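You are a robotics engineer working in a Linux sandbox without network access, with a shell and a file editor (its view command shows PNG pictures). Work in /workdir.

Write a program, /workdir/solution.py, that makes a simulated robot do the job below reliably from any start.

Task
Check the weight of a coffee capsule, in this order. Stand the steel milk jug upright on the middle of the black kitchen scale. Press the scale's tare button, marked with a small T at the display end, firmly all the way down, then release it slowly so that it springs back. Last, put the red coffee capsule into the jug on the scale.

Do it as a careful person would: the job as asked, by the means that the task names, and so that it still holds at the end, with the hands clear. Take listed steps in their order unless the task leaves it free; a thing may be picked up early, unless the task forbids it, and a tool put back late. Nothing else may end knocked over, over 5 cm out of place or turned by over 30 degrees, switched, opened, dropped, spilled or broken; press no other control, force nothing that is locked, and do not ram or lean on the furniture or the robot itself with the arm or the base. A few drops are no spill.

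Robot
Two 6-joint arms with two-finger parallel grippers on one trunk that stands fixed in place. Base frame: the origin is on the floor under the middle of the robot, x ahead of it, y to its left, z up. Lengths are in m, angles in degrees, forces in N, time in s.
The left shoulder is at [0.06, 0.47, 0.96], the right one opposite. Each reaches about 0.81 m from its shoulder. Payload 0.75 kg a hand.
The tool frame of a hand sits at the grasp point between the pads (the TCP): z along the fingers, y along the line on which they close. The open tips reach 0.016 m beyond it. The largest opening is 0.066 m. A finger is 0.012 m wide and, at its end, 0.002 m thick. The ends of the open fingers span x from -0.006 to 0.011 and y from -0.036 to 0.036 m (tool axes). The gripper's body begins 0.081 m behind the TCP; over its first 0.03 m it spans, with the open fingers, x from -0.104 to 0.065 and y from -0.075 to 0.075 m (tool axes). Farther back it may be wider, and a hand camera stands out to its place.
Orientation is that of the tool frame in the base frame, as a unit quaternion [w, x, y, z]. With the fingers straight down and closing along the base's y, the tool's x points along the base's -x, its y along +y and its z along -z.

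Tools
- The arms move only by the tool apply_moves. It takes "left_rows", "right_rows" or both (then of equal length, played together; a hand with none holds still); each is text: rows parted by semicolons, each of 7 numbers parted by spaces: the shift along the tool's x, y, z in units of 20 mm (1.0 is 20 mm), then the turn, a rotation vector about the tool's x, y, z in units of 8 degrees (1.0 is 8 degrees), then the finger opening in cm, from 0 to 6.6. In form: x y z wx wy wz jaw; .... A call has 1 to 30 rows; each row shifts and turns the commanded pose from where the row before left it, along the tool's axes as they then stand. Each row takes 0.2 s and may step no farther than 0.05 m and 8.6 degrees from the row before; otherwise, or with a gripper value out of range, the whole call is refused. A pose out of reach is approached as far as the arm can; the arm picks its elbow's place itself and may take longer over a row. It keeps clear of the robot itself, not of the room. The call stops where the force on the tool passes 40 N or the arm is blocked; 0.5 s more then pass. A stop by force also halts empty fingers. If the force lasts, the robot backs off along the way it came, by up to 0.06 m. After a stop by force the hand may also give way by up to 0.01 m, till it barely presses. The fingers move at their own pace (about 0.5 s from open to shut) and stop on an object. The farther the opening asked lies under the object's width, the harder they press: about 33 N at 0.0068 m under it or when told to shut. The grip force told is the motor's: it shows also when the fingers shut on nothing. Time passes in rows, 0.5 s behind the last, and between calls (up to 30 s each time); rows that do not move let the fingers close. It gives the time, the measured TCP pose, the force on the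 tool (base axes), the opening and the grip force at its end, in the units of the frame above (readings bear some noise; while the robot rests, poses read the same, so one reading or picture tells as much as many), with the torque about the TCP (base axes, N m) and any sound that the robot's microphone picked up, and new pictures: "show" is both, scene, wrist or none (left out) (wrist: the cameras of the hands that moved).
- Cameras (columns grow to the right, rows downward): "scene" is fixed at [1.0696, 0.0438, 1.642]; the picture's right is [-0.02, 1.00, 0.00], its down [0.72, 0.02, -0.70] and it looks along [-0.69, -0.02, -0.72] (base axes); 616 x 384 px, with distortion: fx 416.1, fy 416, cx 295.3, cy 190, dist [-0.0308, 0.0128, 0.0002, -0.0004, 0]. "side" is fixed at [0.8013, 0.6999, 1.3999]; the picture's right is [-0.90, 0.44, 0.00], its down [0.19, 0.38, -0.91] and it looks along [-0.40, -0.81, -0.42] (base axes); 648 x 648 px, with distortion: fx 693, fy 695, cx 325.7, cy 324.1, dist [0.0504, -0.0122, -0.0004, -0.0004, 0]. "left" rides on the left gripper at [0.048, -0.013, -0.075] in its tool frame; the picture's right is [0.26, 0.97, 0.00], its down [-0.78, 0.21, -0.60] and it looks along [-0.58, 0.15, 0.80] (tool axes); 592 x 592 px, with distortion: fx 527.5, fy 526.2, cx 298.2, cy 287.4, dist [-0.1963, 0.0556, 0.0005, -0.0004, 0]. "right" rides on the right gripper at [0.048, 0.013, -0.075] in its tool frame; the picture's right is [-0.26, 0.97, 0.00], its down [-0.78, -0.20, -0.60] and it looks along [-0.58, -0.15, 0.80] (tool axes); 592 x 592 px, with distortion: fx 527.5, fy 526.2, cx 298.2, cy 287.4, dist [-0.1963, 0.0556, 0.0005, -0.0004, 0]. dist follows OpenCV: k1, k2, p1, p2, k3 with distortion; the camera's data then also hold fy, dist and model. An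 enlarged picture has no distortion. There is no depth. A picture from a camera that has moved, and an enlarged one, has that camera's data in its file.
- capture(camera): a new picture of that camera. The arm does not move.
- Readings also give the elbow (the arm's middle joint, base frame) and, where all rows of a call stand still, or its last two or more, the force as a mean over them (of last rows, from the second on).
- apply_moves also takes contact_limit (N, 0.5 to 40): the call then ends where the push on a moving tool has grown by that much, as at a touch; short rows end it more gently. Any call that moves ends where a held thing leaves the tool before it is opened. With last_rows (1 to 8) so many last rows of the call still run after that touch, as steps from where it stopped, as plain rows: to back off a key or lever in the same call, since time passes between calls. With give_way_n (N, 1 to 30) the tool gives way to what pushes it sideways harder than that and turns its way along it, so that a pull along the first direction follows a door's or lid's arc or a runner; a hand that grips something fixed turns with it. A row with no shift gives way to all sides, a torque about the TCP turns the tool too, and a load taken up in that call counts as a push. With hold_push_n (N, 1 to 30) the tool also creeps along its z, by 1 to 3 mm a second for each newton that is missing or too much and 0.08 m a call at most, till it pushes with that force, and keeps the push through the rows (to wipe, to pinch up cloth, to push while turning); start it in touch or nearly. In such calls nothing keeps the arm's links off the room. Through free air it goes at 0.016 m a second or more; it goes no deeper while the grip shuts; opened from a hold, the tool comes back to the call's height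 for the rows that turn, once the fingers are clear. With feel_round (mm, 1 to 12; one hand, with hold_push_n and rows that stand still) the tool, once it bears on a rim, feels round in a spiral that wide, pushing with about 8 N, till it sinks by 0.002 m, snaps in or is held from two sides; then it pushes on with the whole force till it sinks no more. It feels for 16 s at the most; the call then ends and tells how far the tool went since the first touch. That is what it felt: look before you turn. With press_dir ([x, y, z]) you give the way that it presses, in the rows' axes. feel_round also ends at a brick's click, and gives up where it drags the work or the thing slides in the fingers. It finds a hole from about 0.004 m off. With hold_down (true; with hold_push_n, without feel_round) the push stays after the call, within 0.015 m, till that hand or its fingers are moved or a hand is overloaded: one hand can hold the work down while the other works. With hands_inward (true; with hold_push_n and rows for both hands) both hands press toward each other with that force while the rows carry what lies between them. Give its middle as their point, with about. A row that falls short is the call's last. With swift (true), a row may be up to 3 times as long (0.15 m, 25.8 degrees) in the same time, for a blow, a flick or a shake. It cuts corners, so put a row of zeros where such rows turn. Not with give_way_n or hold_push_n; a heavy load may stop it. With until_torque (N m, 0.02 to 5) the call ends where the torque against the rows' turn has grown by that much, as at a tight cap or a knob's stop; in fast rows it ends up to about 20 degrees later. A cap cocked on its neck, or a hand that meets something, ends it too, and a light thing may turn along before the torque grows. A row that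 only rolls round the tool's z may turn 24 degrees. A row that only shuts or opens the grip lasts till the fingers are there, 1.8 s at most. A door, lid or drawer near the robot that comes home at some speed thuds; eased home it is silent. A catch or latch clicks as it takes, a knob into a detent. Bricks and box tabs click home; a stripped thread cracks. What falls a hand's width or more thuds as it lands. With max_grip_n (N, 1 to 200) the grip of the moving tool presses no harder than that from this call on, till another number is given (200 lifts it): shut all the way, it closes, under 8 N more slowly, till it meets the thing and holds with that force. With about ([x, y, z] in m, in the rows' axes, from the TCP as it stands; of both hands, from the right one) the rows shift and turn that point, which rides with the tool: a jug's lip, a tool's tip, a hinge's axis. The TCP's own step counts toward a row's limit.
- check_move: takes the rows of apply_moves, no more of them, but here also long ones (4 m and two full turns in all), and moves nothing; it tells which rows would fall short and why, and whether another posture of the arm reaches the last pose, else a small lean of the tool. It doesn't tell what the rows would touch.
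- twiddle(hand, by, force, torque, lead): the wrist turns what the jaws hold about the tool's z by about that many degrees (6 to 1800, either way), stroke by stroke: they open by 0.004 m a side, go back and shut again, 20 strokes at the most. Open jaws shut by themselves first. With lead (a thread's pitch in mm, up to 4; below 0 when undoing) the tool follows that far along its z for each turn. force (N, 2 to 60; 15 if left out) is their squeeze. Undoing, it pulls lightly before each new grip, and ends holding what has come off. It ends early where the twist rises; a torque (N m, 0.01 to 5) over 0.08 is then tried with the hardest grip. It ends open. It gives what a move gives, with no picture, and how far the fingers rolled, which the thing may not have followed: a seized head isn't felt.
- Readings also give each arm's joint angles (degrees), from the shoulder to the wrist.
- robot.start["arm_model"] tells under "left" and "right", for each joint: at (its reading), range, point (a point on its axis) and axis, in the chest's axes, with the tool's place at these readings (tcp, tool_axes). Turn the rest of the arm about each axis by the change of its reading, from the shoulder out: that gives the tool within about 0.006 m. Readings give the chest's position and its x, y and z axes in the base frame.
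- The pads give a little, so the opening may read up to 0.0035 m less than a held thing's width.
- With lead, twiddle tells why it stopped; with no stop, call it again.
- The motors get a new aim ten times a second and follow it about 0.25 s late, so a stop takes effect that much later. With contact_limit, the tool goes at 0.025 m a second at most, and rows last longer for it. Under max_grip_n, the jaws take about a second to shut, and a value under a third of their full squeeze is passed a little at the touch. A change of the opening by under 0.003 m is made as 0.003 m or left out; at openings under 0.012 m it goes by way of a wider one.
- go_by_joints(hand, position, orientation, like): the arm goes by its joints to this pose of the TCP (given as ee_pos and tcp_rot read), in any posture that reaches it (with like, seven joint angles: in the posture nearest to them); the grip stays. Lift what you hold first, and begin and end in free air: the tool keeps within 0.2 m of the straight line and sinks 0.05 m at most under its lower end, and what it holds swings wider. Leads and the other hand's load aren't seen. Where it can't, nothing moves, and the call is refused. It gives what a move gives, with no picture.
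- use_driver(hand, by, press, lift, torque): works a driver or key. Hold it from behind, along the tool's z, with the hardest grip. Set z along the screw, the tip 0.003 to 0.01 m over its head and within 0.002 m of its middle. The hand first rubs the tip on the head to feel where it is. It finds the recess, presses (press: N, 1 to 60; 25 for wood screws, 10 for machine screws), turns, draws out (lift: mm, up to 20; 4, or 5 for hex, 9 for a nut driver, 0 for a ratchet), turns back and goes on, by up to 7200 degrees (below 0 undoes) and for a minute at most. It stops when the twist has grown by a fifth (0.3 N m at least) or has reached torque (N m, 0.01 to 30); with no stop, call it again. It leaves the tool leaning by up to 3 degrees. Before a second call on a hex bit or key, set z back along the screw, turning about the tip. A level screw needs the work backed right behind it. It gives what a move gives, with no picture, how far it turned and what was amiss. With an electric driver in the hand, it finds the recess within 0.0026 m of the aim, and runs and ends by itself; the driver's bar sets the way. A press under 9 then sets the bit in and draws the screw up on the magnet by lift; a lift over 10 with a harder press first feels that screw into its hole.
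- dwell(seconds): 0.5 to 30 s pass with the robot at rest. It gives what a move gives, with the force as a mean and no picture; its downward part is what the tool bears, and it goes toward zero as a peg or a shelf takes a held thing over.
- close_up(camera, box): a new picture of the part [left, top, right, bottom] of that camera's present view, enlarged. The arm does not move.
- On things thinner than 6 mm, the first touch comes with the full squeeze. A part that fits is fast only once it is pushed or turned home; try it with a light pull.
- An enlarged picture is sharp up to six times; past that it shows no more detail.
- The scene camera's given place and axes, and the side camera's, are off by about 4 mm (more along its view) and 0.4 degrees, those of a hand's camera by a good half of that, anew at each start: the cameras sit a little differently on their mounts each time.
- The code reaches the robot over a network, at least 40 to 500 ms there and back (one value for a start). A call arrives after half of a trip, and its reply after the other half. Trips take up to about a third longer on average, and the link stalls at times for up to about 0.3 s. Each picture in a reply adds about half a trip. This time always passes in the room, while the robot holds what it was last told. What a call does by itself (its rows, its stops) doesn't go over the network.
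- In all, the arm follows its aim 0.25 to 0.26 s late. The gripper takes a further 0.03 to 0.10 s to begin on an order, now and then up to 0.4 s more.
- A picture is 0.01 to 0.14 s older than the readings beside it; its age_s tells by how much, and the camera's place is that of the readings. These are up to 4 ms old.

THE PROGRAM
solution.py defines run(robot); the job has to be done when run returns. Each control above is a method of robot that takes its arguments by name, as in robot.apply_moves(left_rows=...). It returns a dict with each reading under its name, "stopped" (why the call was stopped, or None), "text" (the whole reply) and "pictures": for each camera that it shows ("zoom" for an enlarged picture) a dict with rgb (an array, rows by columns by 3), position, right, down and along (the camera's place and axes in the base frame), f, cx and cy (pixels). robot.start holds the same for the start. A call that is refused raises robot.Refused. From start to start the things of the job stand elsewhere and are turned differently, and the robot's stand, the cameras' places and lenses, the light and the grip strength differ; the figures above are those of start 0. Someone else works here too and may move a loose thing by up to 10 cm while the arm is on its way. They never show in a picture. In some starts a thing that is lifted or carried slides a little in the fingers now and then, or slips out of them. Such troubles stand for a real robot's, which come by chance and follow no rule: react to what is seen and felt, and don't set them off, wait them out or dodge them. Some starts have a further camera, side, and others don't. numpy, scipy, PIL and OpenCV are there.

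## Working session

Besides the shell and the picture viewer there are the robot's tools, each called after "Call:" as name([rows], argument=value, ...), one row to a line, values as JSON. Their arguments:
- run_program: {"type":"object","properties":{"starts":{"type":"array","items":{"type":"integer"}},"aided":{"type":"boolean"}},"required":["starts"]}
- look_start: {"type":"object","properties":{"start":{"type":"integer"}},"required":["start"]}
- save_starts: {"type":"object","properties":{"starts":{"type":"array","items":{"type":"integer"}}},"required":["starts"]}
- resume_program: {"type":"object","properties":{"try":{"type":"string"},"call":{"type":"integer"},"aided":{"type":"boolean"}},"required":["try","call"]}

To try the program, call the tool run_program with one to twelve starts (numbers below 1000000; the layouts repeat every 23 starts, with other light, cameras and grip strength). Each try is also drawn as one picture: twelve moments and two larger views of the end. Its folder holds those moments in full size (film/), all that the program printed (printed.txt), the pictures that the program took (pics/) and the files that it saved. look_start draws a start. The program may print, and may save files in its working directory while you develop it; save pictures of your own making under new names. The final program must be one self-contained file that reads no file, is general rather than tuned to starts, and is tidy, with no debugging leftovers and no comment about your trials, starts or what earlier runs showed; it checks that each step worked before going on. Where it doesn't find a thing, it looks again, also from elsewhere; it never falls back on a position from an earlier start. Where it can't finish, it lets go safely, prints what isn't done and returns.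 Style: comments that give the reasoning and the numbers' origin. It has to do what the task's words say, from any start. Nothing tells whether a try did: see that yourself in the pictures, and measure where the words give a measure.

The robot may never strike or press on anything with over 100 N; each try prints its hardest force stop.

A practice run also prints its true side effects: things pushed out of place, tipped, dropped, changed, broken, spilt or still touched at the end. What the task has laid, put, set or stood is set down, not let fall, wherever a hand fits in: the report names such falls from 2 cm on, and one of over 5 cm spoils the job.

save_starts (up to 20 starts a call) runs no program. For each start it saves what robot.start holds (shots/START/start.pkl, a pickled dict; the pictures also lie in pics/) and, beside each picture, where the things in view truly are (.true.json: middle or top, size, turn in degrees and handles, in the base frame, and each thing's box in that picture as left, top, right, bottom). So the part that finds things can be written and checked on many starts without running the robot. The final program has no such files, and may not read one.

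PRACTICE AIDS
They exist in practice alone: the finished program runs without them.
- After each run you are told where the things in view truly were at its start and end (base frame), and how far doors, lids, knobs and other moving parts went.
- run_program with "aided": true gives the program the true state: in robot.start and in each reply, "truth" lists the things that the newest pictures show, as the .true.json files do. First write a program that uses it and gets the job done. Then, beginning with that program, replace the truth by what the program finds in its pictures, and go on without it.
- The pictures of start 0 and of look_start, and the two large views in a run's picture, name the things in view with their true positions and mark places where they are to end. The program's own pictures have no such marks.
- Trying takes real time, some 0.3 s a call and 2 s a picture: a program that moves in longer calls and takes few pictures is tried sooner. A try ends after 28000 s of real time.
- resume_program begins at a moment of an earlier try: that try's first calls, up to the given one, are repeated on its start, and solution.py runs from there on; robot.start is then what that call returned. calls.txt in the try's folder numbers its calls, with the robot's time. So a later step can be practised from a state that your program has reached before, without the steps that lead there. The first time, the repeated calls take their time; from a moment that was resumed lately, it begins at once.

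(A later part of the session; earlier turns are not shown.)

```bash
cd /workdir; ls; ls src dev runs; grep -E "BEND|GRASP|STOP" runs/012_start27/debug.txt runs/012_start19/debug.txt
```

```text
debug.txt
dev
pics
runs
shots
solution.py
src
start0
dev:
base.py
build.sh
dbg.py
err.pkl
err.py
err2.py
err3.py
err4.py
fing0.py
fing1.py
fric.py
fric2.py
geo.py
kin.py
lib0.py
m0.png
m1.png
mont.py
rect.py
rim0.py
sol.py
stiff.py
summ.py
summ2.py
t1.py
t2.py
tv.py
vis0.py
x1.py
x2.py

runs:
003_start0
004_start0
005_start0
005_start10
005_start3
005_start5
006_start3
007_start0
007_start12
008_start4
009_start27
010_start27
011_start27
012_start19
012_start27

src:
10_geometry.py
20_arm.py
30_vision.py
40_belief.py
50_station.py
runs/012_start27/debug.txt:BEND 35 True 22
runs/012_start27/debug.txt:BEND 30 True 17
runs/012_start27/debug.txt:BEND 27 True 4
runs/012_start27/debug.txt:BEND 33 True 35
runs/012_start27/debug.txt:BEND 31 True 11
runs/012_start27/debug.txt:BEND 32 True 8
runs/012_start27/debug.txt:BEND 30 True 19
runs/012_start27/debug.txt:BEND 25 True 38
runs/012_start27/debug.txt:BEND 24 True 34
runs/012_start27/debug.txt:BEND 28 True 38
runs/012_start27/debug.txt:BEND 25 True 11
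runs/012_start27/debug.txt:BEND 27 True 17
runs/012_start27/debug.txt:BEND 26 True 7
runs/012_start27/debug.txt:BEND 23 True 34
runs/012_start27/debug.txt:BEND 19 True 36
runs/012_start27/debug.txt:BEND 25 True 39
runs/012_start27/debug.txt:BEND 20 True 18
runs/012_start27/debug.txt:BEND 24 True 12
runs/012_start27/debug.txt:BEND 23 True 11
runs/012_start27/debug.txt:BEND 18 True 36
runs/012_start27/debug.txt:BEND 17 True 34
runs/012_start27/debug.txt:BEND 20 True 39
runs/012_start27/debug.txt:BEND 18 True 7
runs/012_start27/debug.txt:BEND 21 True 14
runs/012_start27/debug.txt:BEND 20 True 11
runs/012_start27/debug.txt:BEND 17 True 34
runs/012_start27/debug.txt:BEND 16 True 35
runs/012_start27/debug.txt:BEND 18 True 38
runs/012_start27/debug.txt:  STOP 31 stopped in row 2 (left hand): the force on the tool passed its limit at 40 N (the readings are from after the stop); the commanded pose is now the measured one clock: 39.3|left_ee_pos: [0.681, 0.1795, 1.1296]|left_tcp_rot: [0.442, 0.192, 0.87, -0.098]|left_ft_force: [3.8, -1.4, 4.4]|left_wrist_torque: [0.08, 0.13, -0.02]|left_opening: 0.066|left_gripper_force: 0.0|left_joint angles: [25.1, 40.9, 0.0, 29.7, -0.2, 55.5, 0.1]|left_elbow: [0.2791, 0.368, 1.148
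runs/012_start27/debug.txt:BEND 19 False 6
runs/012_start27/debug.txt:BEND 16 True 35
runs/012_start27/debug.txt:BEND 14 True 37
runs/012_start27/debug.txt:BEND 12 True 31
runs/012_start27/debug.txt:BEND 7 True 22
runs/012_start27/debug.txt:BEND 13 True 34
runs/012_start27/debug.txt:BEND 10 True 28
runs/012_start27/debug.txt:BEND 15 True 14
runs/012_start27/debug.txt:GRASP 35 58 64 open 0.0044 0.0044 (0.978, 2) (0.975, 2) tip z 34.0957105415115
runs/012_start27/debug.txt:GRASP 35 48 67 open 0.0044 0.0044 (0.981, 1) (0.983, 1) tip z 38.41924529324403
runs/012_start27/debug.txt:GRASP 35 52 70 open 0.0048 0.0048 (0.978, 4) (0.982, 4) tip z 38.32001251596462
runs/012_start27/debug.txt:GRASP 35 54 57 open 0.004 0.004 (0.967, 24) (0.964, 25) tip z 35.92231015817959
runs/012_start27/debug.txt:GRASP 35 60 70 open 0.0048 0.0044 (0.984, 1) (0.981, 6) tip z 37.40655726803632
runs/012_start27/debug.txt:GRASP 45 50 66 open 0.004 0.004 (0.982, 0) (0.982, 1) tip z 38.151441415191115
runs/012_start27/debug.txt:GRASP 45 58 55 open 0.0048 0.0056 (0.96, 18) (0.96, 18) tip z 39.002563815560556
runs/012_start27/debug.txt:GRASP 10 52 66 open 0.004 0.004 (0.988, 0) (0.987, 0) tip z 38.62622857810394
runs/012_start27/debug.txt:GRASP 10 60 62 open 0.0072 0.0076 (0.957, 13) (0.957, 14) tip z 40.25448801186948
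runs/012_start27/debug.txt:GRASP 10 52 74 open 0.0056 0.0056 (0.989, 0) (0.991, 0) tip z 40.05773299705284
runs/012_start27/debug.txt:GRASP -10 60 66 open 0.0068 0.0056 (0.966, 30) (0.969, 42) tip z 42.20020783692446
runs/012_start27/debug.txt:  STOP 241 stopped in row 10 (left hand): the force on the tool passed its limit at 40 N (the readings are from after the stop); the commanded pose is now the measured one clock: 320.5|left_ee_pos: [0.3578, 0.0837, 1.0082]|left_tcp_rot: [-0.048, 0.352, 0.935, 0.002]|left_ft_force: [-1.0, 2.7, 0.0]|left_wrist_torque: [-0.31, -0.08, -0.03]|left_opening: 0.0028|left_gripper_force: 25.0|left_joint angles: [51.3, 31.0, 0.0, 55.0, 2.6, 98.9, 10.2]|left_elbow: [0.1889, 0.308
runs/012_start27/debug.txt:GRASP lost -10 60 66
runs/012_start19/debug.txt:BEND 36 True 29
runs/012_start19/debug.txt:BEND 30 True 32
runs/012_start19/debug.txt:BEND 28 True 32
runs/012_start19/debug.txt:BEND 33 True 35
runs/012_start19/debug.txt:BEND 30 True 9
runs/012_start19/debug.txt:BEND 33 True 10
runs/012_start19/debug.txt:BEND 29 True 25
runs/012_start19/debug.txt:BEND 25 True 35
runs/012_start19/debug.txt:BEND 23 True 36
runs/012_start19/debug.txt:BEND 28 True 37
runs/012_start19/debug.txt:BEND 25 True 32
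runs/012_start19/debug.txt:BEND 27 True 12
runs/012_start19/debug.txt:BEND 25 True 11
runs/012_start19/debug.txt:BEND 22 True 37
runs/012_start19/debug.txt:BEND 20 True 35
runs/012_start19/debug.txt:BEND 23 True 39
runs/012_start19/debug.txt:  STOP 19 stopped in row 1 (left hand): the force on the tool passed its limit at 40 N (the readings are from after the stop); the commanded pose is now the measured one clock: 23.0|left_ee_pos: [0.6728, 0.1838, 1.1186]|left_tcp_rot: [0.423, 0.197, 0.88, -0.093]|left_ft_force: [19.2, -8.7, 11.0]|left_wrist_torque: [0.3, 0.44, 0.02]|left_opening: 0.066|left_gripper_force: 0.0|left_joint angles: [25.0, 38.4, 0.0, 35.1, 0.0, 55.3, -0.2]|left_elbow: [0.2709, 0.371, 1.15
runs/012_start19/debug.txt:BEND 24 False 24
runs/012_start19/debug.txt:BEND 24 True 35
runs/012_start19/debug.txt:BEND 22 True 10
runs/012_start19/debug.txt:BEND 18 True 36
runs/012_start19/debug.txt:BEND 16 True 35
runs/012_start19/debug.txt:BEND 21 True 39
runs/012_start19/debug.txt:  STOP 26 stopped in row 1 (left hand): the force on the tool passed its limit at 40 N (the readings are from after the stop); the commanded pose is now the measured one clock: 30.6|left_ee_pos: [0.6777, 0.1818, 1.1235]|left_tcp_rot: [0.433, 0.193, 0.875, -0.096]|left_ft_force: [19.3, -9.2, 12.7]|left_wrist_torque: [0.27, 0.43, 0.01]|left_opening: 0.066|left_gripper_force: 0.0|left_joint angles: [25.1, 39.6, 0.0, 32.7, -0.1, 55.1, 0.2]|left_elbow: [0.2748, 0.3701, 1
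runs/012_start19/debug.txt:BEND 22 False 25
runs/012_start19/debug.txt:BEND 21 True 33
runs/012_start19/debug.txt:BEND 18 True 11
runs/012_start19/debug.txt:BEND 14 True 10
runs/012_start19/debug.txt:BEND 13 True 33
runs/012_start19/debug.txt:BEND 17 True 34
runs/012_start19/debug.txt:  STOP 33 stopped in row 2 (left hand): the force on the tool passed its limit at 40 N (the readings are from after the stop); the commanded pose is now the measured one clock: 39.0|left_ee_pos: [0.6803, 0.181, 1.1457]|left_tcp_rot: [0.457, 0.191, 0.863, -0.101]|left_ft_force: [4.6, -3.4, 5.9]|left_wrist_torque: [0.06, 0.07, 0.03]|left_opening: 0.066|left_gripper_force: 0.0|left_joint angles: [25.0, 40.0, 0.0, 29.2, 0.0, 55.0, -0.1]|left_elbow: [0.276, 0.3691, 1.151
runs/012_start19/debug.txt:BEND 18 False 8
runs/012_start19/debug.txt:BEND 19 True 34
runs/012_start19/debug.txt:BEND 15 True 36
runs/012_start19/debug.txt:BEND 12 True 26
runs/012_start19/debug.txt:BEND 11 True 8
runs/012_start19/debug.txt:BEND 15 True 34
runs/012_start19/debug.txt:BEND 10 True 20
runs/012_start19/debug.txt:BEND 15 True 13
runs/012_start19/debug.txt:GRASP 35 58 64 open 0.0052 0.0048 (0.982, 2) (0.983, 3) tip z 37.68660948736313
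runs/012_start19/debug.txt:GRASP 35 48 67 open 0.0044 0.0044 (0.986, 1) (0.985, 1) tip z 38.07469736424085
runs/012_start19/debug.txt:GRASP 35 52 70 open 0.0056 0.0056 (0.986, 1) (0.983, 2) tip z 38.3503924095353
runs/012_start19/debug.txt:GRASP 35 54 57 open 0.004 0.004 (0.971, 14) (0.973, 14) tip z 37.579322822774316
runs/012_start19/debug.txt:GRASP 35 60 70 open 0.0072 0.0072 (0.984, 1) (0.984, 1) tip z 37.56343614327717
runs/012_start19/debug.txt:GRASP 45 50 66 open 0.0044 0.0044 (0.982, 1) (0.984, 1) tip z 37.618692925393546
runs/012_start19/debug.txt:GRASP 45 58 55 open 0.0072 0.0072 (0.965, 19) (0.966, 19) tip z 37.19705577079091
runs/012_start19/debug.txt:GRASP 10 52 66 open 0.0044 0.0044 (0.984, 1) (0.986, 1) tip z 40.343907926974175
runs/012_start19/debug.txt:GRASP 10 60 62 open 0.0072 0.0072 (0.965, 27) (0.965, 28) tip z 40.48986986915914
runs/012_start19/debug.txt:GRASP 10 52 74 open 0.0072 0.0072 (0.983, 1) (0.981, 1) tip z 38.52638110879181
runs/012_start19/debug.txt:GRASP -10 60 66 open 0.0072 0.0072 (0.966, 26) (0.967, 27) tip z 39.81693983845558
```

```bash
cd /workdir; cat src/10_geometry.py src/20_arm.py
```

```text
import cv2
import numpy as np
from scipy.spatial.transform import Rotation

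DEG = np.pi / 180
X, Y, Z = 0, 1, 2


class Trouble(Exception):
    """A step that cannot be done; its text tells why."""


# ---------------------------------------------------------------- poses
# Poses are 4x4 matrices, in metres and radians. Most helpers also take stacks of them.

def shift(x=0.0, y=0.0, z=0.0):
    pose = np.tile(np.eye(4), np.broadcast(x, y, z).shape + (1, 1))
    pose[..., X, 3], pose[..., Y, 3], pose[..., Z, 3] = x, y, z
    return pose


def turn(axis, angle):
    pose = np.tile(np.eye(4), np.shape(angle) + (1, 1))
    i, j = (axis + 1) % 3, (axis + 2) % 3
    pose[..., i, i] = pose[..., j, j] = np.cos(angle)
    pose[..., j, i], pose[..., i, j] = np.sin(angle), -np.sin(angle)
    return pose


def pose_of(position, rotation):
    pose = shift(*position)
    pose[:3, :3] = rotation.as_matrix()
    return pose


def from_step(step):
    """The pose for a shift and a rotation vector."""
    return pose_of(step[:3], Rotation.from_rotvec(step[3:]))


def step_between(a, b):
    """The shift and rotation vector, in a's axes, that lead from pose a to pose b."""
    pose = np.linalg.inv(a) @ b
    return np.r_[pose[:3, 3], Rotation.from_matrix(pose[:3, :3]).as_rotvec()]


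def place(pose, points):
    """Points given in the frame of a pose, in the frame that the pose is given in."""
    return points @ np.swapaxes(pose[..., :3, :3], -1, -2) + pose[..., None, :3, 3]


def norm(vectors):
    return np.linalg.norm(vectors, axis=-1)


def wrap(angle):
    return (angle + np.pi) % (2 * np.pi) - np.pi


def bearing(vector):
    return np.arctan2(vector[..., Y], vector[..., X])


# ---------------------------------------------------------------- the arms' build
# Lengths and ranges follow robot.start["arm_model"]. Joints here are: waist, rise of the
# upper arm, bend of the elbow, forearm roll, wrist pitch and wrist roll.

SHOULDER = {"left": np.array([0.06, 0.47, 0.96]), "right": np.array([0.06, -0.47, 0.96])}
UPPER_ARM, FOREARM, HAND_LENGTH = 0.3058, 0.300, 0.200
# The ranges are cut by about 4 degrees to leave room for corrections. Elbow and wrist pitch
# stay farther from straight, where the arm would lose a direction of motion.
LOWEST = np.array([-150, 12, 15, -150, 10, -171]) * DEG
HIGHEST = np.array([150, 150, 150, 150, 122, 171]) * DEG
FLANGE_TO_TOOL = shift(HAND_LENGTH) @ turn(Y, 90 * DEG)


def forward(side, joints):
    """The tool's pose at these joint angles."""
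    waist, rise, bend, roll, pitch, spin = np.moveaxis(joints, -1, 0)
    return (shift(*SHOULDER[side]) @ turn(Z, waist) @ turn(Y, -rise) @ shift(UPPER_ARM)
            @ turn(Y, bend) @ shift(FOREARM) @ turn(X, roll) @ turn(Y, pitch) @ turn(X, spin)
            @ FLANGE_TO_TOOL)


def inverse(side, tool):
    """The elbow-up joint angles for a tool pose. Out of reach, the bend comes out below 0."""
    flange = tool @ np.linalg.inv(FLANGE_TO_TOOL)
    wrist = flange[..., :3, 3] - SHOULDER[side]
    cosine = (norm(wrist) ** 2 - UPPER_ARM ** 2 - FOREARM ** 2) / (2 * UPPER_ARM * FOREARM)
    bend = np.arccos(np.clip(cosine, -1, 1)) - np.maximum(cosine - 1, 0)
    rise = np.arcsin(wrist[..., Z] / norm(wrist)) + np.arctan2(
        FOREARM * np.sin(bend), UPPER_ARM + FOREARM * np.cos(bend))
    waist = bearing(wrist)
    rest = turn(Y, rise - bend) @ turn(Z, -waist) @ flange
    return np.stack([waist, rise, bend, np.arctan2(rest[..., Y, X], -rest[..., Z, X]),
                     np.arccos(np.clip(rest[..., X, X], -1, 1)),
                     np.arctan2(rest[..., X, Y], rest[..., X, Z])], axis=-1)


def leeway(joints):
    """How far the tightest joint is from the end of its range; below 0 if beyond it."""
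    return np.minimum(joints - LOWEST, HIGHEST - joints).min(axis=-1)


# A fingertip as its own camera shows it, in tool axes: it ends at z = 15.2 mm and spans
# x = -1.2 to 8.1 mm. Toward the palm the finger widens by these slopes, to -x and +x,
# and its inner and outer faces draw away from the other finger.
TIP_Z, TIP_BACK, TIP_FRONT, TIP_THICKNESS = 0.0152, -0.0012, 0.0081, 0.0025
SLOPE_BACK, SLOPE_FRONT, SLOPE_INNER, SLOPE_OUTER = 0.357, 0.21, 0.096, 0.418
TIPS = shift((TIP_BACK + TIP_FRONT) / 2, 0, TIP_Z)
WIDE_OPEN = 0.066


def finger_corners(opening, side, back):
    """The four corners of a finger's cross-section, `back` metres behind its tip."""
    back = np.asarray(back, float)
    xs = TIP_BACK - SLOPE_BACK * back, TIP_FRONT + SLOPE_FRONT * back
    ys = 0.0003 + SLOPE_INNER * back, TIP_THICKNESS + SLOPE_OUTER * back
    return np.array([np.stack([x, side * (opening / 2 + y), TIP_Z - back], axis=-1)
                     for x in xs for y in ys])


def hand_at(point, heading, lean, roll=0.0):
    """The tool pose with the middle of the fingertips at a point. The fingers point down,
    and forward along `heading` by `lean`; without roll the hand's camera is underneath."""
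    point = np.asarray(point, float)
    return (shift(point[..., X], point[..., Y], point[..., Z]) @ turn(Z, heading)
            @ turn(Y, np.pi - np.asarray(lean)) @ turn(Z, roll) @ np.linalg.inv(TIPS))


# ---------------------------------------------------------------- moving an arm

# A moving joint trails its aim by its friction, and shoulder and elbow also sag. These are
# the measured means; each arm learns what differs from them as it moves.
FRICTION = np.array([0.22, 1.1, 0.62, 0.35, 0.35, 0.35]) * DEG


def sag(joints):
    upper, fore = np.cos(joints[1]), np.cos(joints[1] - joints[2])
    return np.array([0, 0.25 - 1.11 * upper - 1.17 * fore, 0.5, 0, 0, 0]) * DEG


class Arm:
    """Drives one arm through joint angles, so that its readings come to rest at them."""

    def __init__(self, robot, side):
        self.robot, self.side = robot, side
        self.read(robot.start)
        self.jaw = self.opening
        self.aim = self.tool                # the commanded pose, which rows go on from
        self.lead_range = np.array([-FRICTION, FRICTION])
        start = View(side, robot.start["pictures"][side])
        self.mount = np.linalg.inv(self.tool) @ start.pose

    def read(self, reply):
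        w, x, y, z = reply[f"{self.side}_tcp_rot"]
        self.tool = pose_of(reply[f"{self.side}_ee_pos"], Rotation.from_quat([x, y, z, w]))
        self.joints = inverse(self.side, self.tool)
        self.opening = reply[f"{self.side}_opening"]

    def go_by_joints(self, tool):
        """Moves in free air and leaves the commanded pose known for certain."""
        x, y, z, w = Rotation.from_matrix(tool[:3, :3]).as_quat().tolist()
        self.read(self.robot.go_by_joints(hand=self.side, position=tool[:3, 3].tolist(),
                                          orientation=[w, x, y, z]))
        self.aim = tool

    def play(self, aims, pace, **options):
        """Commands these joint angles in turn, at `pace` metres a row at most.
        Tells whether all rows were run."""
        rows, poses = [], [self.aim]
        last = inverse(self.side, self.aim)
        for aim in aims:
            # Steps stay a little under the 8.6 degrees that a row may turn.
            ends = forward(self.side, np.linspace(last, aim, 9))
            steps = np.array([step_between(a, b) for a, b in zip(ends, ends[1:])])
            count = max(norm(steps[:, :3]).sum() / pace, norm(steps[:, 3:]).sum() / (7 * DEG))
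            poses.extend(forward(self.side, np.linspace(last, aim, int(count) + 2)[1:]))
            last = aim
        for a, b in zip(poses, poses[1:]):
            row = step_between(a, b) / np.repeat([0.02, 8 * DEG], 3)
            rows.append(" ".join(f"{value:.5f}" for value in [*row, self.jaw * 100]))
        for first in range(0, len(rows), 30):
            batch = rows[first:first + 30]
            reply = self.robot.apply_moves(**{f"{self.side}_rows": ";".join(batch)}, **options)
            self.read(reply)
            self.aim = poses[first + len(batch)]
            if reply["stopped"]:
                self.aim = self.tool
                return False
        return True

    def follow(self, path, pace=0.03, learn=True):
        """Moves through a list of joint angles. Tells whether it got through unstopped."""
        at, aims = self.joints, []
        lead = inverse(self.side, self.aim) - at + sag(at)
        for joints in path:
            # A joint that turns back must have its aim swung through the friction first.
            # The factor 20 has that done within the first 0.1 degrees.
            swung = np.clip(lead + 20 * (joints - at), *self.lead_range)
            if np.any(abs(swung - lead) > FRICTION) and abs(joints - at).max() > 3 * DEG:
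                aims.append(at - sag(at) + swung)
            at, lead = joints, swung
            aims.append(at - sag(at) + lead)
        done = self.play(aims, pace)
        if done and learn:
            # Half of the miss is taken as lasting, since it also holds noise; part of that
            # is taken to hold for the other direction as well, as a load's sag does.
            miss = np.clip(at - self.joints, -DEG, DEG)
            sliding = np.isclose(lead, self.lead_range)
            self.lead_range += miss * (0.5 * sliding + 0.2 * sliding[::-1])
            self.lead_range[1] = np.maximum(self.lead_range[1], self.lead_range[0] + FRICTION / 2)
        return done

    def set_jaw(self, opening, force=200):
        self.jaw = opening
        self.play([inverse(self.side, self.aim)], 0.03, max_grip_n=force)
```

```bash
cd /workdir; cat src/30_vision.py
```

```text
# ---------------------------------------------------------------- the things' shapes
# Measured in enlarged pictures. A thing's frame sits under its middle, on what it stands on.

SCALE_HALF, SCALE_CORNER, SCALE_TOP, SCALE_GLASS = (0.11, 0.085), 0.02, 0.018, 0.004
# The scale's x runs away from the display end. The pan is the part beyond the display.
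DISPLAY, DISPLAY_HALF = (-0.0868, 0.0), (0.012, 0.030)
BUTTON, PAN = np.array([-0.0865, -0.055, 0.021]), np.array([0.018, 0.0, SCALE_TOP])
# The jug's x runs toward its handle, a bent tube whose middle line is given as (x, z).
JUG_HEIGHT, JUG_RIM, JUG_FOOT = 0.091, 0.037, 0.039
HANDLE = np.array([(38, 80), (44, 83.5), (52, 85), (60, 82), (66, 75), (70, 60), (69, 45),
                   (63, 30)]) / 1000
HANDLE_RADIUS = 0.0042
# The capsule's flange and cup as (radius, height).
CAPSULE_FLANGE = np.array([(18.5, 0), (18.5, 1)]) / 1000
CAPSULE_CUP = np.array([(15, 1), (14.4, 6), (13.7, 11), (12.9, 16), (12, 21), (7, 26)]) / 1000


def rings(profile, count=36):
    """Points on a round body, given as (radius, height) pairs."""
    angle = np.linspace(0, 2 * np.pi, count, endpoint=False)
    return np.concatenate([np.c_[r * np.cos(angle), r * np.sin(angle), np.full(count, z)]
                           for r, z in profile])


def rounded_box(half, corner, spacing):
    """A rectangle's outline with round corners: points (x, y), counterclockwise."""
    angle = np.linspace(0, 2 * np.pi, 401)
    ray = np.c_[np.cos(angle), np.sin(angle)]
    line = np.sign(ray) * (np.array(half) - corner) + corner * ray
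    run = np.r_[0, np.cumsum(norm(np.diff(line, axis=0)))]
    spots = np.arange(0, run[-1], spacing)
    return np.c_[np.interp(spots, run, line[:, X]), np.interp(spots, run, line[:, Y])]


# An outline is a list of edges, each (cue, points, tangents, outward directions). The cue
# names what changes in a picture on crossing the edge outward; see View.edge_strength.

def loop_edge(cue, line, height):
    points = np.c_[line, np.full(len(line), height)]
    tangents = np.roll(points, -1, axis=0) - np.roll(points, 1, axis=0)
    return cue, points, tangents, np.cross(tangents, [0, 0, 1])


def scale_outline(eye):
    body = loop_edge("to wood", rounded_box(SCALE_HALF, SCALE_CORNER, 0.006), SCALE_TOP)
    # On the near side the glass shows its edge, so the outline runs along its underside.
    body[1][((eye - body[1]) * body[3]).sum(axis=1) > 0, Z] -= SCALE_GLASS
    return [body, loop_edge("to dark", rounded_box(DISPLAY_HALF, 1e-4, 0.004) + DISPLAY, SCALE_TOP)]


def jug_outline(eye):
    """The steel outside mirrors the table and hardly shows. The mouth and the top of the
    handle mirror the room and show no colour."""
    angle = np.linspace(-np.pi, np.pi, 90, endpoint=False)
    radius = JUG_RIM + 0.0093 * np.exp(-(wrap(angle - np.pi) / (17.5 * DEG)) ** 2)   # the spout
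    edges = [loop_edge("rim", radius[:, None] * np.c_[np.cos(angle), np.sin(angle)], JUG_HEIGHT)]
    x = np.linspace(0.044, 0.063, 7)
    middle = np.c_[x, 0 * x, np.interp(x, *HANDLE[:5].T)]
    tangents = np.gradient(middle, axis=0)
    across = np.cross(tangents, eye - middle)
    across /= norm(across)[:, None]
    return edges + [("to wood", middle + out * HANDLE_RADIUS, tangents, out)
                    for out in (across, -across)]


def capsule_outline(eye):
    """The parts of the flange's and the cup's outlines that the other does not cover."""
    sight = -eye / norm(eye)
    right = np.cross(sight, [0.01, 0, 1])
    axes = np.array([right, np.cross(sight, right)]) / norm(right)
    hulls = []
    for profile in CAPSULE_FLANGE, CAPSULE_CUP:
        points = rings(profile)
        seen = np.float32(1000 * (points - eye) @ axes.T / ((points - eye) @ sight)[:, None])
        order = cv2.convexHull(seen, returnPoints=False).ravel()
        hulls.append((points[order], seen[order]))
    edges = []
    for (points, seen), (_, other) in zip(hulls, hulls[::-1]):
        free = [cv2.pointPolygonTest(other, tuple(spot), False) < 0 for spot in seen]
        tangents = np.roll(points, -1, axis=0) - np.roll(points, 1, axis=0)
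        edges.append(("from red", points[free], tangents[free], (points - points.mean(0))[free]))
    return edges


def fingers_outline(opening):
    """Each finger's two edges and its tip, as the hand's camera sees them against wood."""
    edges = []
    for side in 1, -1:
        corners = finger_corners(opening, side, np.linspace(0.003, 0.035, 12))
        tip = finger_corners(opening, side, 0.0)
        for line, out in ((corners[3], (1, 0, 0)), (corners[0], (0, -side, 0)),
                          (np.linspace(tip[0], tip[2], 6)[1:-1], (0, -side, 0.3))):
            edges.append(("to wood", line, np.gradient(line, axis=0), np.tile(out, (len(line), 1))))
    return edges


OUTLINE = {"scale": scale_outline, "jug": jug_outline, "capsule": capsule_outline}
OUTLINE_HEIGHT = {"scale": SCALE_TOP, "jug": JUG_HEIGHT, "capsule": 0.012}


# ---------------------------------------------------------------- pictures

def sample(image, spots):
    return cv2.remap(image, np.float32(spots), None, cv2.INTER_LINEAR)


class View:
    """A picture, freed of distortion, in three measures that the light hardly changes."""

    def __init__(self, camera, picture):
        self.camera = camera
        axes = np.c_[picture["right"], picture["down"], picture["along"]]
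        self.pose = pose_of(picture["position"], Rotation.from_matrix(axes))
        rgb = np.float32(picture["rgb"])
        f, cx, cy = picture["f"], picture["cx"], picture["cy"]
        pad = 40                            # pixels, for the corners that straightening moves out
        self.focal, self.centre = f, np.array([cx + pad, cy + pad])
        maps = cv2.initUndistortRectifyMap(
            np.array([[f, 0, cx], [0, picture.get("fy", f), cy], [0, 0, 1]]),
            np.array(picture.get("dist", [0] * 5), float), None,
            np.array([[f, 0, cx + pad], [0, f, cy + pad], [0, 0, 1]]),
            (rgb.shape[1] + 2 * pad, rgb.shape[0] + 2 * pad), cv2.CV_32FC2)[0]
        self.visible = cv2.erode(sample(np.ones(rgb.shape[:2], np.float32), maps), np.ones((7, 7)))
        self.rgb = cv2.GaussianBlur(sample(rgb, maps), (0, 0), 0.8)
        red, green, blue = np.moveaxis(self.rgb, -1, 0)
        # Measures for edges are linear in the colours, so that blur does not move an edge, and
        # are scaled by the brightest spot near by. The 60 keeps dark grain from counting.
        near = cv2.GaussianBlur(cv2.dilate(red + green, np.ones((11, 11))), (0, 0), 2) + 60
        self.yellow = 1.3 * (red - blue) / near
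        self.unred = 1.5 * (green - 0.3 * red) / near
        self.light = 0.6 * (red + green + blue) / near
        # Wood comes to about 0.45 in `wood` and grey things to 0.1; the capsule comes to 0.5
        # in `red` and wood to 0.1.
        self.wood = (red - blue) / (red + blue + 60)
        self.red = (red - green) / (red + green + 60)
        wooden = green[self.wood > 0.3]
        self.white = np.float32(blue > 0.9 * (np.median(wooden) if wooden.size else 255))

    def project(self, points):
        """Pixels of points in the camera's frame; those behind it land far outside."""
        return self.focal * points[..., :2] / np.maximum(points[..., 2:], 1e-4) + self.centre

    def hide(self, points, margin):
        """Marks what a convex body, given in the camera's frame, covers."""
        if points[:, Z].max() > 0.01:
            hull = cv2.convexHull(np.int32(self.project(points[points[:, Z] > 0.01])))
            cv2.fillConvexPoly(self.visible, hull, 0)
            cv2.polylines(self.visible, [hull], True, 0, 2 * margin)

    def edge_strength(self, cue, lines):
        """The step over two pixels along lines of pixels that cross an edge outward."""
        def step(image):
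            values = sample(image, lines)
            return values[:, 2:] - values[:, :-2]
        if cue == "rim":
            return np.maximum(step(self.yellow), 0.4 * abs(step(self.light)))
        return {"to wood": lambda: step(self.yellow), "to dark": lambda: -step(self.light),
                "from red": lambda: step(self.unred)}[cue]()

    def find_edges(self, pose, edges, reach):
        """Looks for an outline up to `reach` pixels from where `pose` puts it. Gives, for the
        points found: the point, the edge's normal and its pixel; and the number in view."""
        found, in_view = [], 0
        offsets = np.arange(-reach - 1, reach + 2)
        for cue, points, tangents, outward in edges:
            if len(points) == 0:
                continue
            spots = self.project(place(pose, points))
            along, out = (self.project(place(pose, points + 1e-3 * d)) - spots
                          for d in (tangents, outward))
            normals = along[:, ::-1] * (1, -1) / (norm(along)[:, None] + 1e-12)
            normals *= np.sign((normals * out).sum(axis=1))[:, None]
            lines = spots[:, None] + offsets[:, None] * normals[:, None]
            seen = sample(self.visible, lines).min(axis=1) > 0.5
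            strength = self.edge_strength(cue, lines)
            # Of two edges alike, the nearer is taken; a parabola places it between pixels.
            weighted = strength * (1 - 0.4 * abs(offsets[1:-1]) / reach)
            best = np.clip(weighted.argmax(axis=1), 1, 2 * reach - 1)
            a, b, c = (strength[np.arange(len(best)), best + k] for k in (-1, 0, 1))
            offset = best - reach + np.clip((a - c) / np.minimum(2 * (a + c) - 4 * b, -1e-6), -1, 1)
            good = seen & (b > 0.04)        # wood grain and picture noise stay under this
            found.append((points[good], normals[good], (spots + offset[:, None] * normals)[good]))
            in_view += seen.sum()
        return *(np.concatenate(part) for part in zip(*found)), in_view

    def fit(self, outline, guess, spread, start, reach):
        """Fits a thing's pose in the camera's frame to its outline. The fit begins at `start`
        and is drawn toward `guess` as far as the covariance `spread` says. Gives the step from
        the guess, the picture's information about it, the share of the outline in view that
        fits, and the share that is in view."""
        step, prior = step_between(guess, start), np.linalg.inv(spread)
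        millimetre = self.focal * 0.001 / norm(start[:3, 3])       # in pixels
        tolerance = max(1.0, 0.5 * millimetre)
        for width in np.geomspace(max(reach * 1000 * millimetre, 3), 2 * tolerance + 1, 4):
            pose = guess @ from_step(step)
            edges = outline(np.linalg.inv(pose)[:3, 3])
            points, normals, pixels, in_view = self.find_edges(pose, edges, round(width))
            if len(points) < 8:
                return step, np.zeros((6, 6)), 0.0, 0.0

            def misses(step):
                seen = self.project(place(guess @ from_step(step), points))
                return ((seen - pixels) * normals).sum(axis=1)

            for scale in np.geomspace(max(width / 2, tolerance), max(width / 5, tolerance), 4):
                miss = misses(step)
                slopes = np.array([misses(step + 1e-6 * d) - miss for d in np.eye(6)]).T / 1e-6
                # Outliers fade out. Neighbours err alike, so four count as one.
                weights = 1 / (1 + (miss / scale) ** 2) ** 2 / (4 * scale ** 2)
                information = slopes.T @ (weights[:, None] * slopes)
                step = step - np.linalg.solve(information + prior,
                                              slopes.T @ (weights * miss) + prior @ step)
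        support = (abs(misses(step)) < tolerance).sum() / in_view
        return step, information, support, in_view / sum(len(edge[1]) for edge in edges)

    def search(self, name, camera, centre, span, count):
        """Seeks a thing in a bird's-eye map of the plane of its outline, `span` metres to each
        side of `centre`. Gives the likeliest places as (x, y, yaw)."""
        # The map's cells are as coarse as the thing allows; its rim holds a whole outline.
        cell, rim = {"scale": (0.004, 37), "jug": (0.0025, 28), "capsule": (0.003, 10)}[name]
        size = 2 * round(span / cell) + 1
        axis = (np.arange(size + 2 * rim) - size // 2 - rim) * cell
        grid = np.stack(np.broadcast_arrays(axis, axis[:, None], 0.0), axis=-1) + centre
        pixels = self.project(place(np.linalg.inv(camera), grid))
        seen = cv2.erode(sample(self.visible, pixels), np.ones((5, 5)))

        def slope(image):
            # Slopes are capped, so that a long faint edge outweighs a short strong one.
            both = np.array(np.gradient(cv2.GaussianBlur(sample(image, pixels), (0, 0), 1.1)))
            return both[::-1] * seen / np.maximum(np.hypot(*both), 0.04)

        if name == "capsule":
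            redness = np.clip(sample(self.red, pixels) / 0.15 - 1.3, 0, 1) * seen
            yaws, scores = [0.0], [cv2.GaussianBlur(redness, (0, 0), 4)[rim:-rim, rim:-rim]]
        else:
            yaws = np.arange(0, 360, 5 if name == "scale" else 10) * DEG
            scores = np.zeros((len(yaws), size, size), np.float32)
            for cue, points, _, outward in OUTLINE[name](np.array([0, 0, 1.0])):
                field = -slope(self.light) if cue == "to dark" else slope(self.wood)
                cells = np.int32(np.round(place(turn(Z, yaws), points[::2]) / cell)) + rim
                outs = place(turn(Z, yaws), (outward / norm(outward)[:, None])[::2]).tolist()
                for score, spots, directions in zip(scores, cells, outs):
                    for (column, row, _), (x, y, _) in zip(spots, directions):
                        window = field[:, row:row + size, column:column + size]
                        score += x * window[X] + y * window[Y]
        best, which = np.max(scores, axis=0), np.argmax(scores, axis=0)
        places = []
        while len(places) < count and best.max() > 0:
            row, column = np.unravel_index(best.argmax(), best.shape)
            places.append(np.r_[grid[row + rim, column + rim, :2], yaws[which[row, column]]])
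            cv2.circle(best, (int(column), int(row)), round(0.02 / cell), 0, -1)
        return places
```

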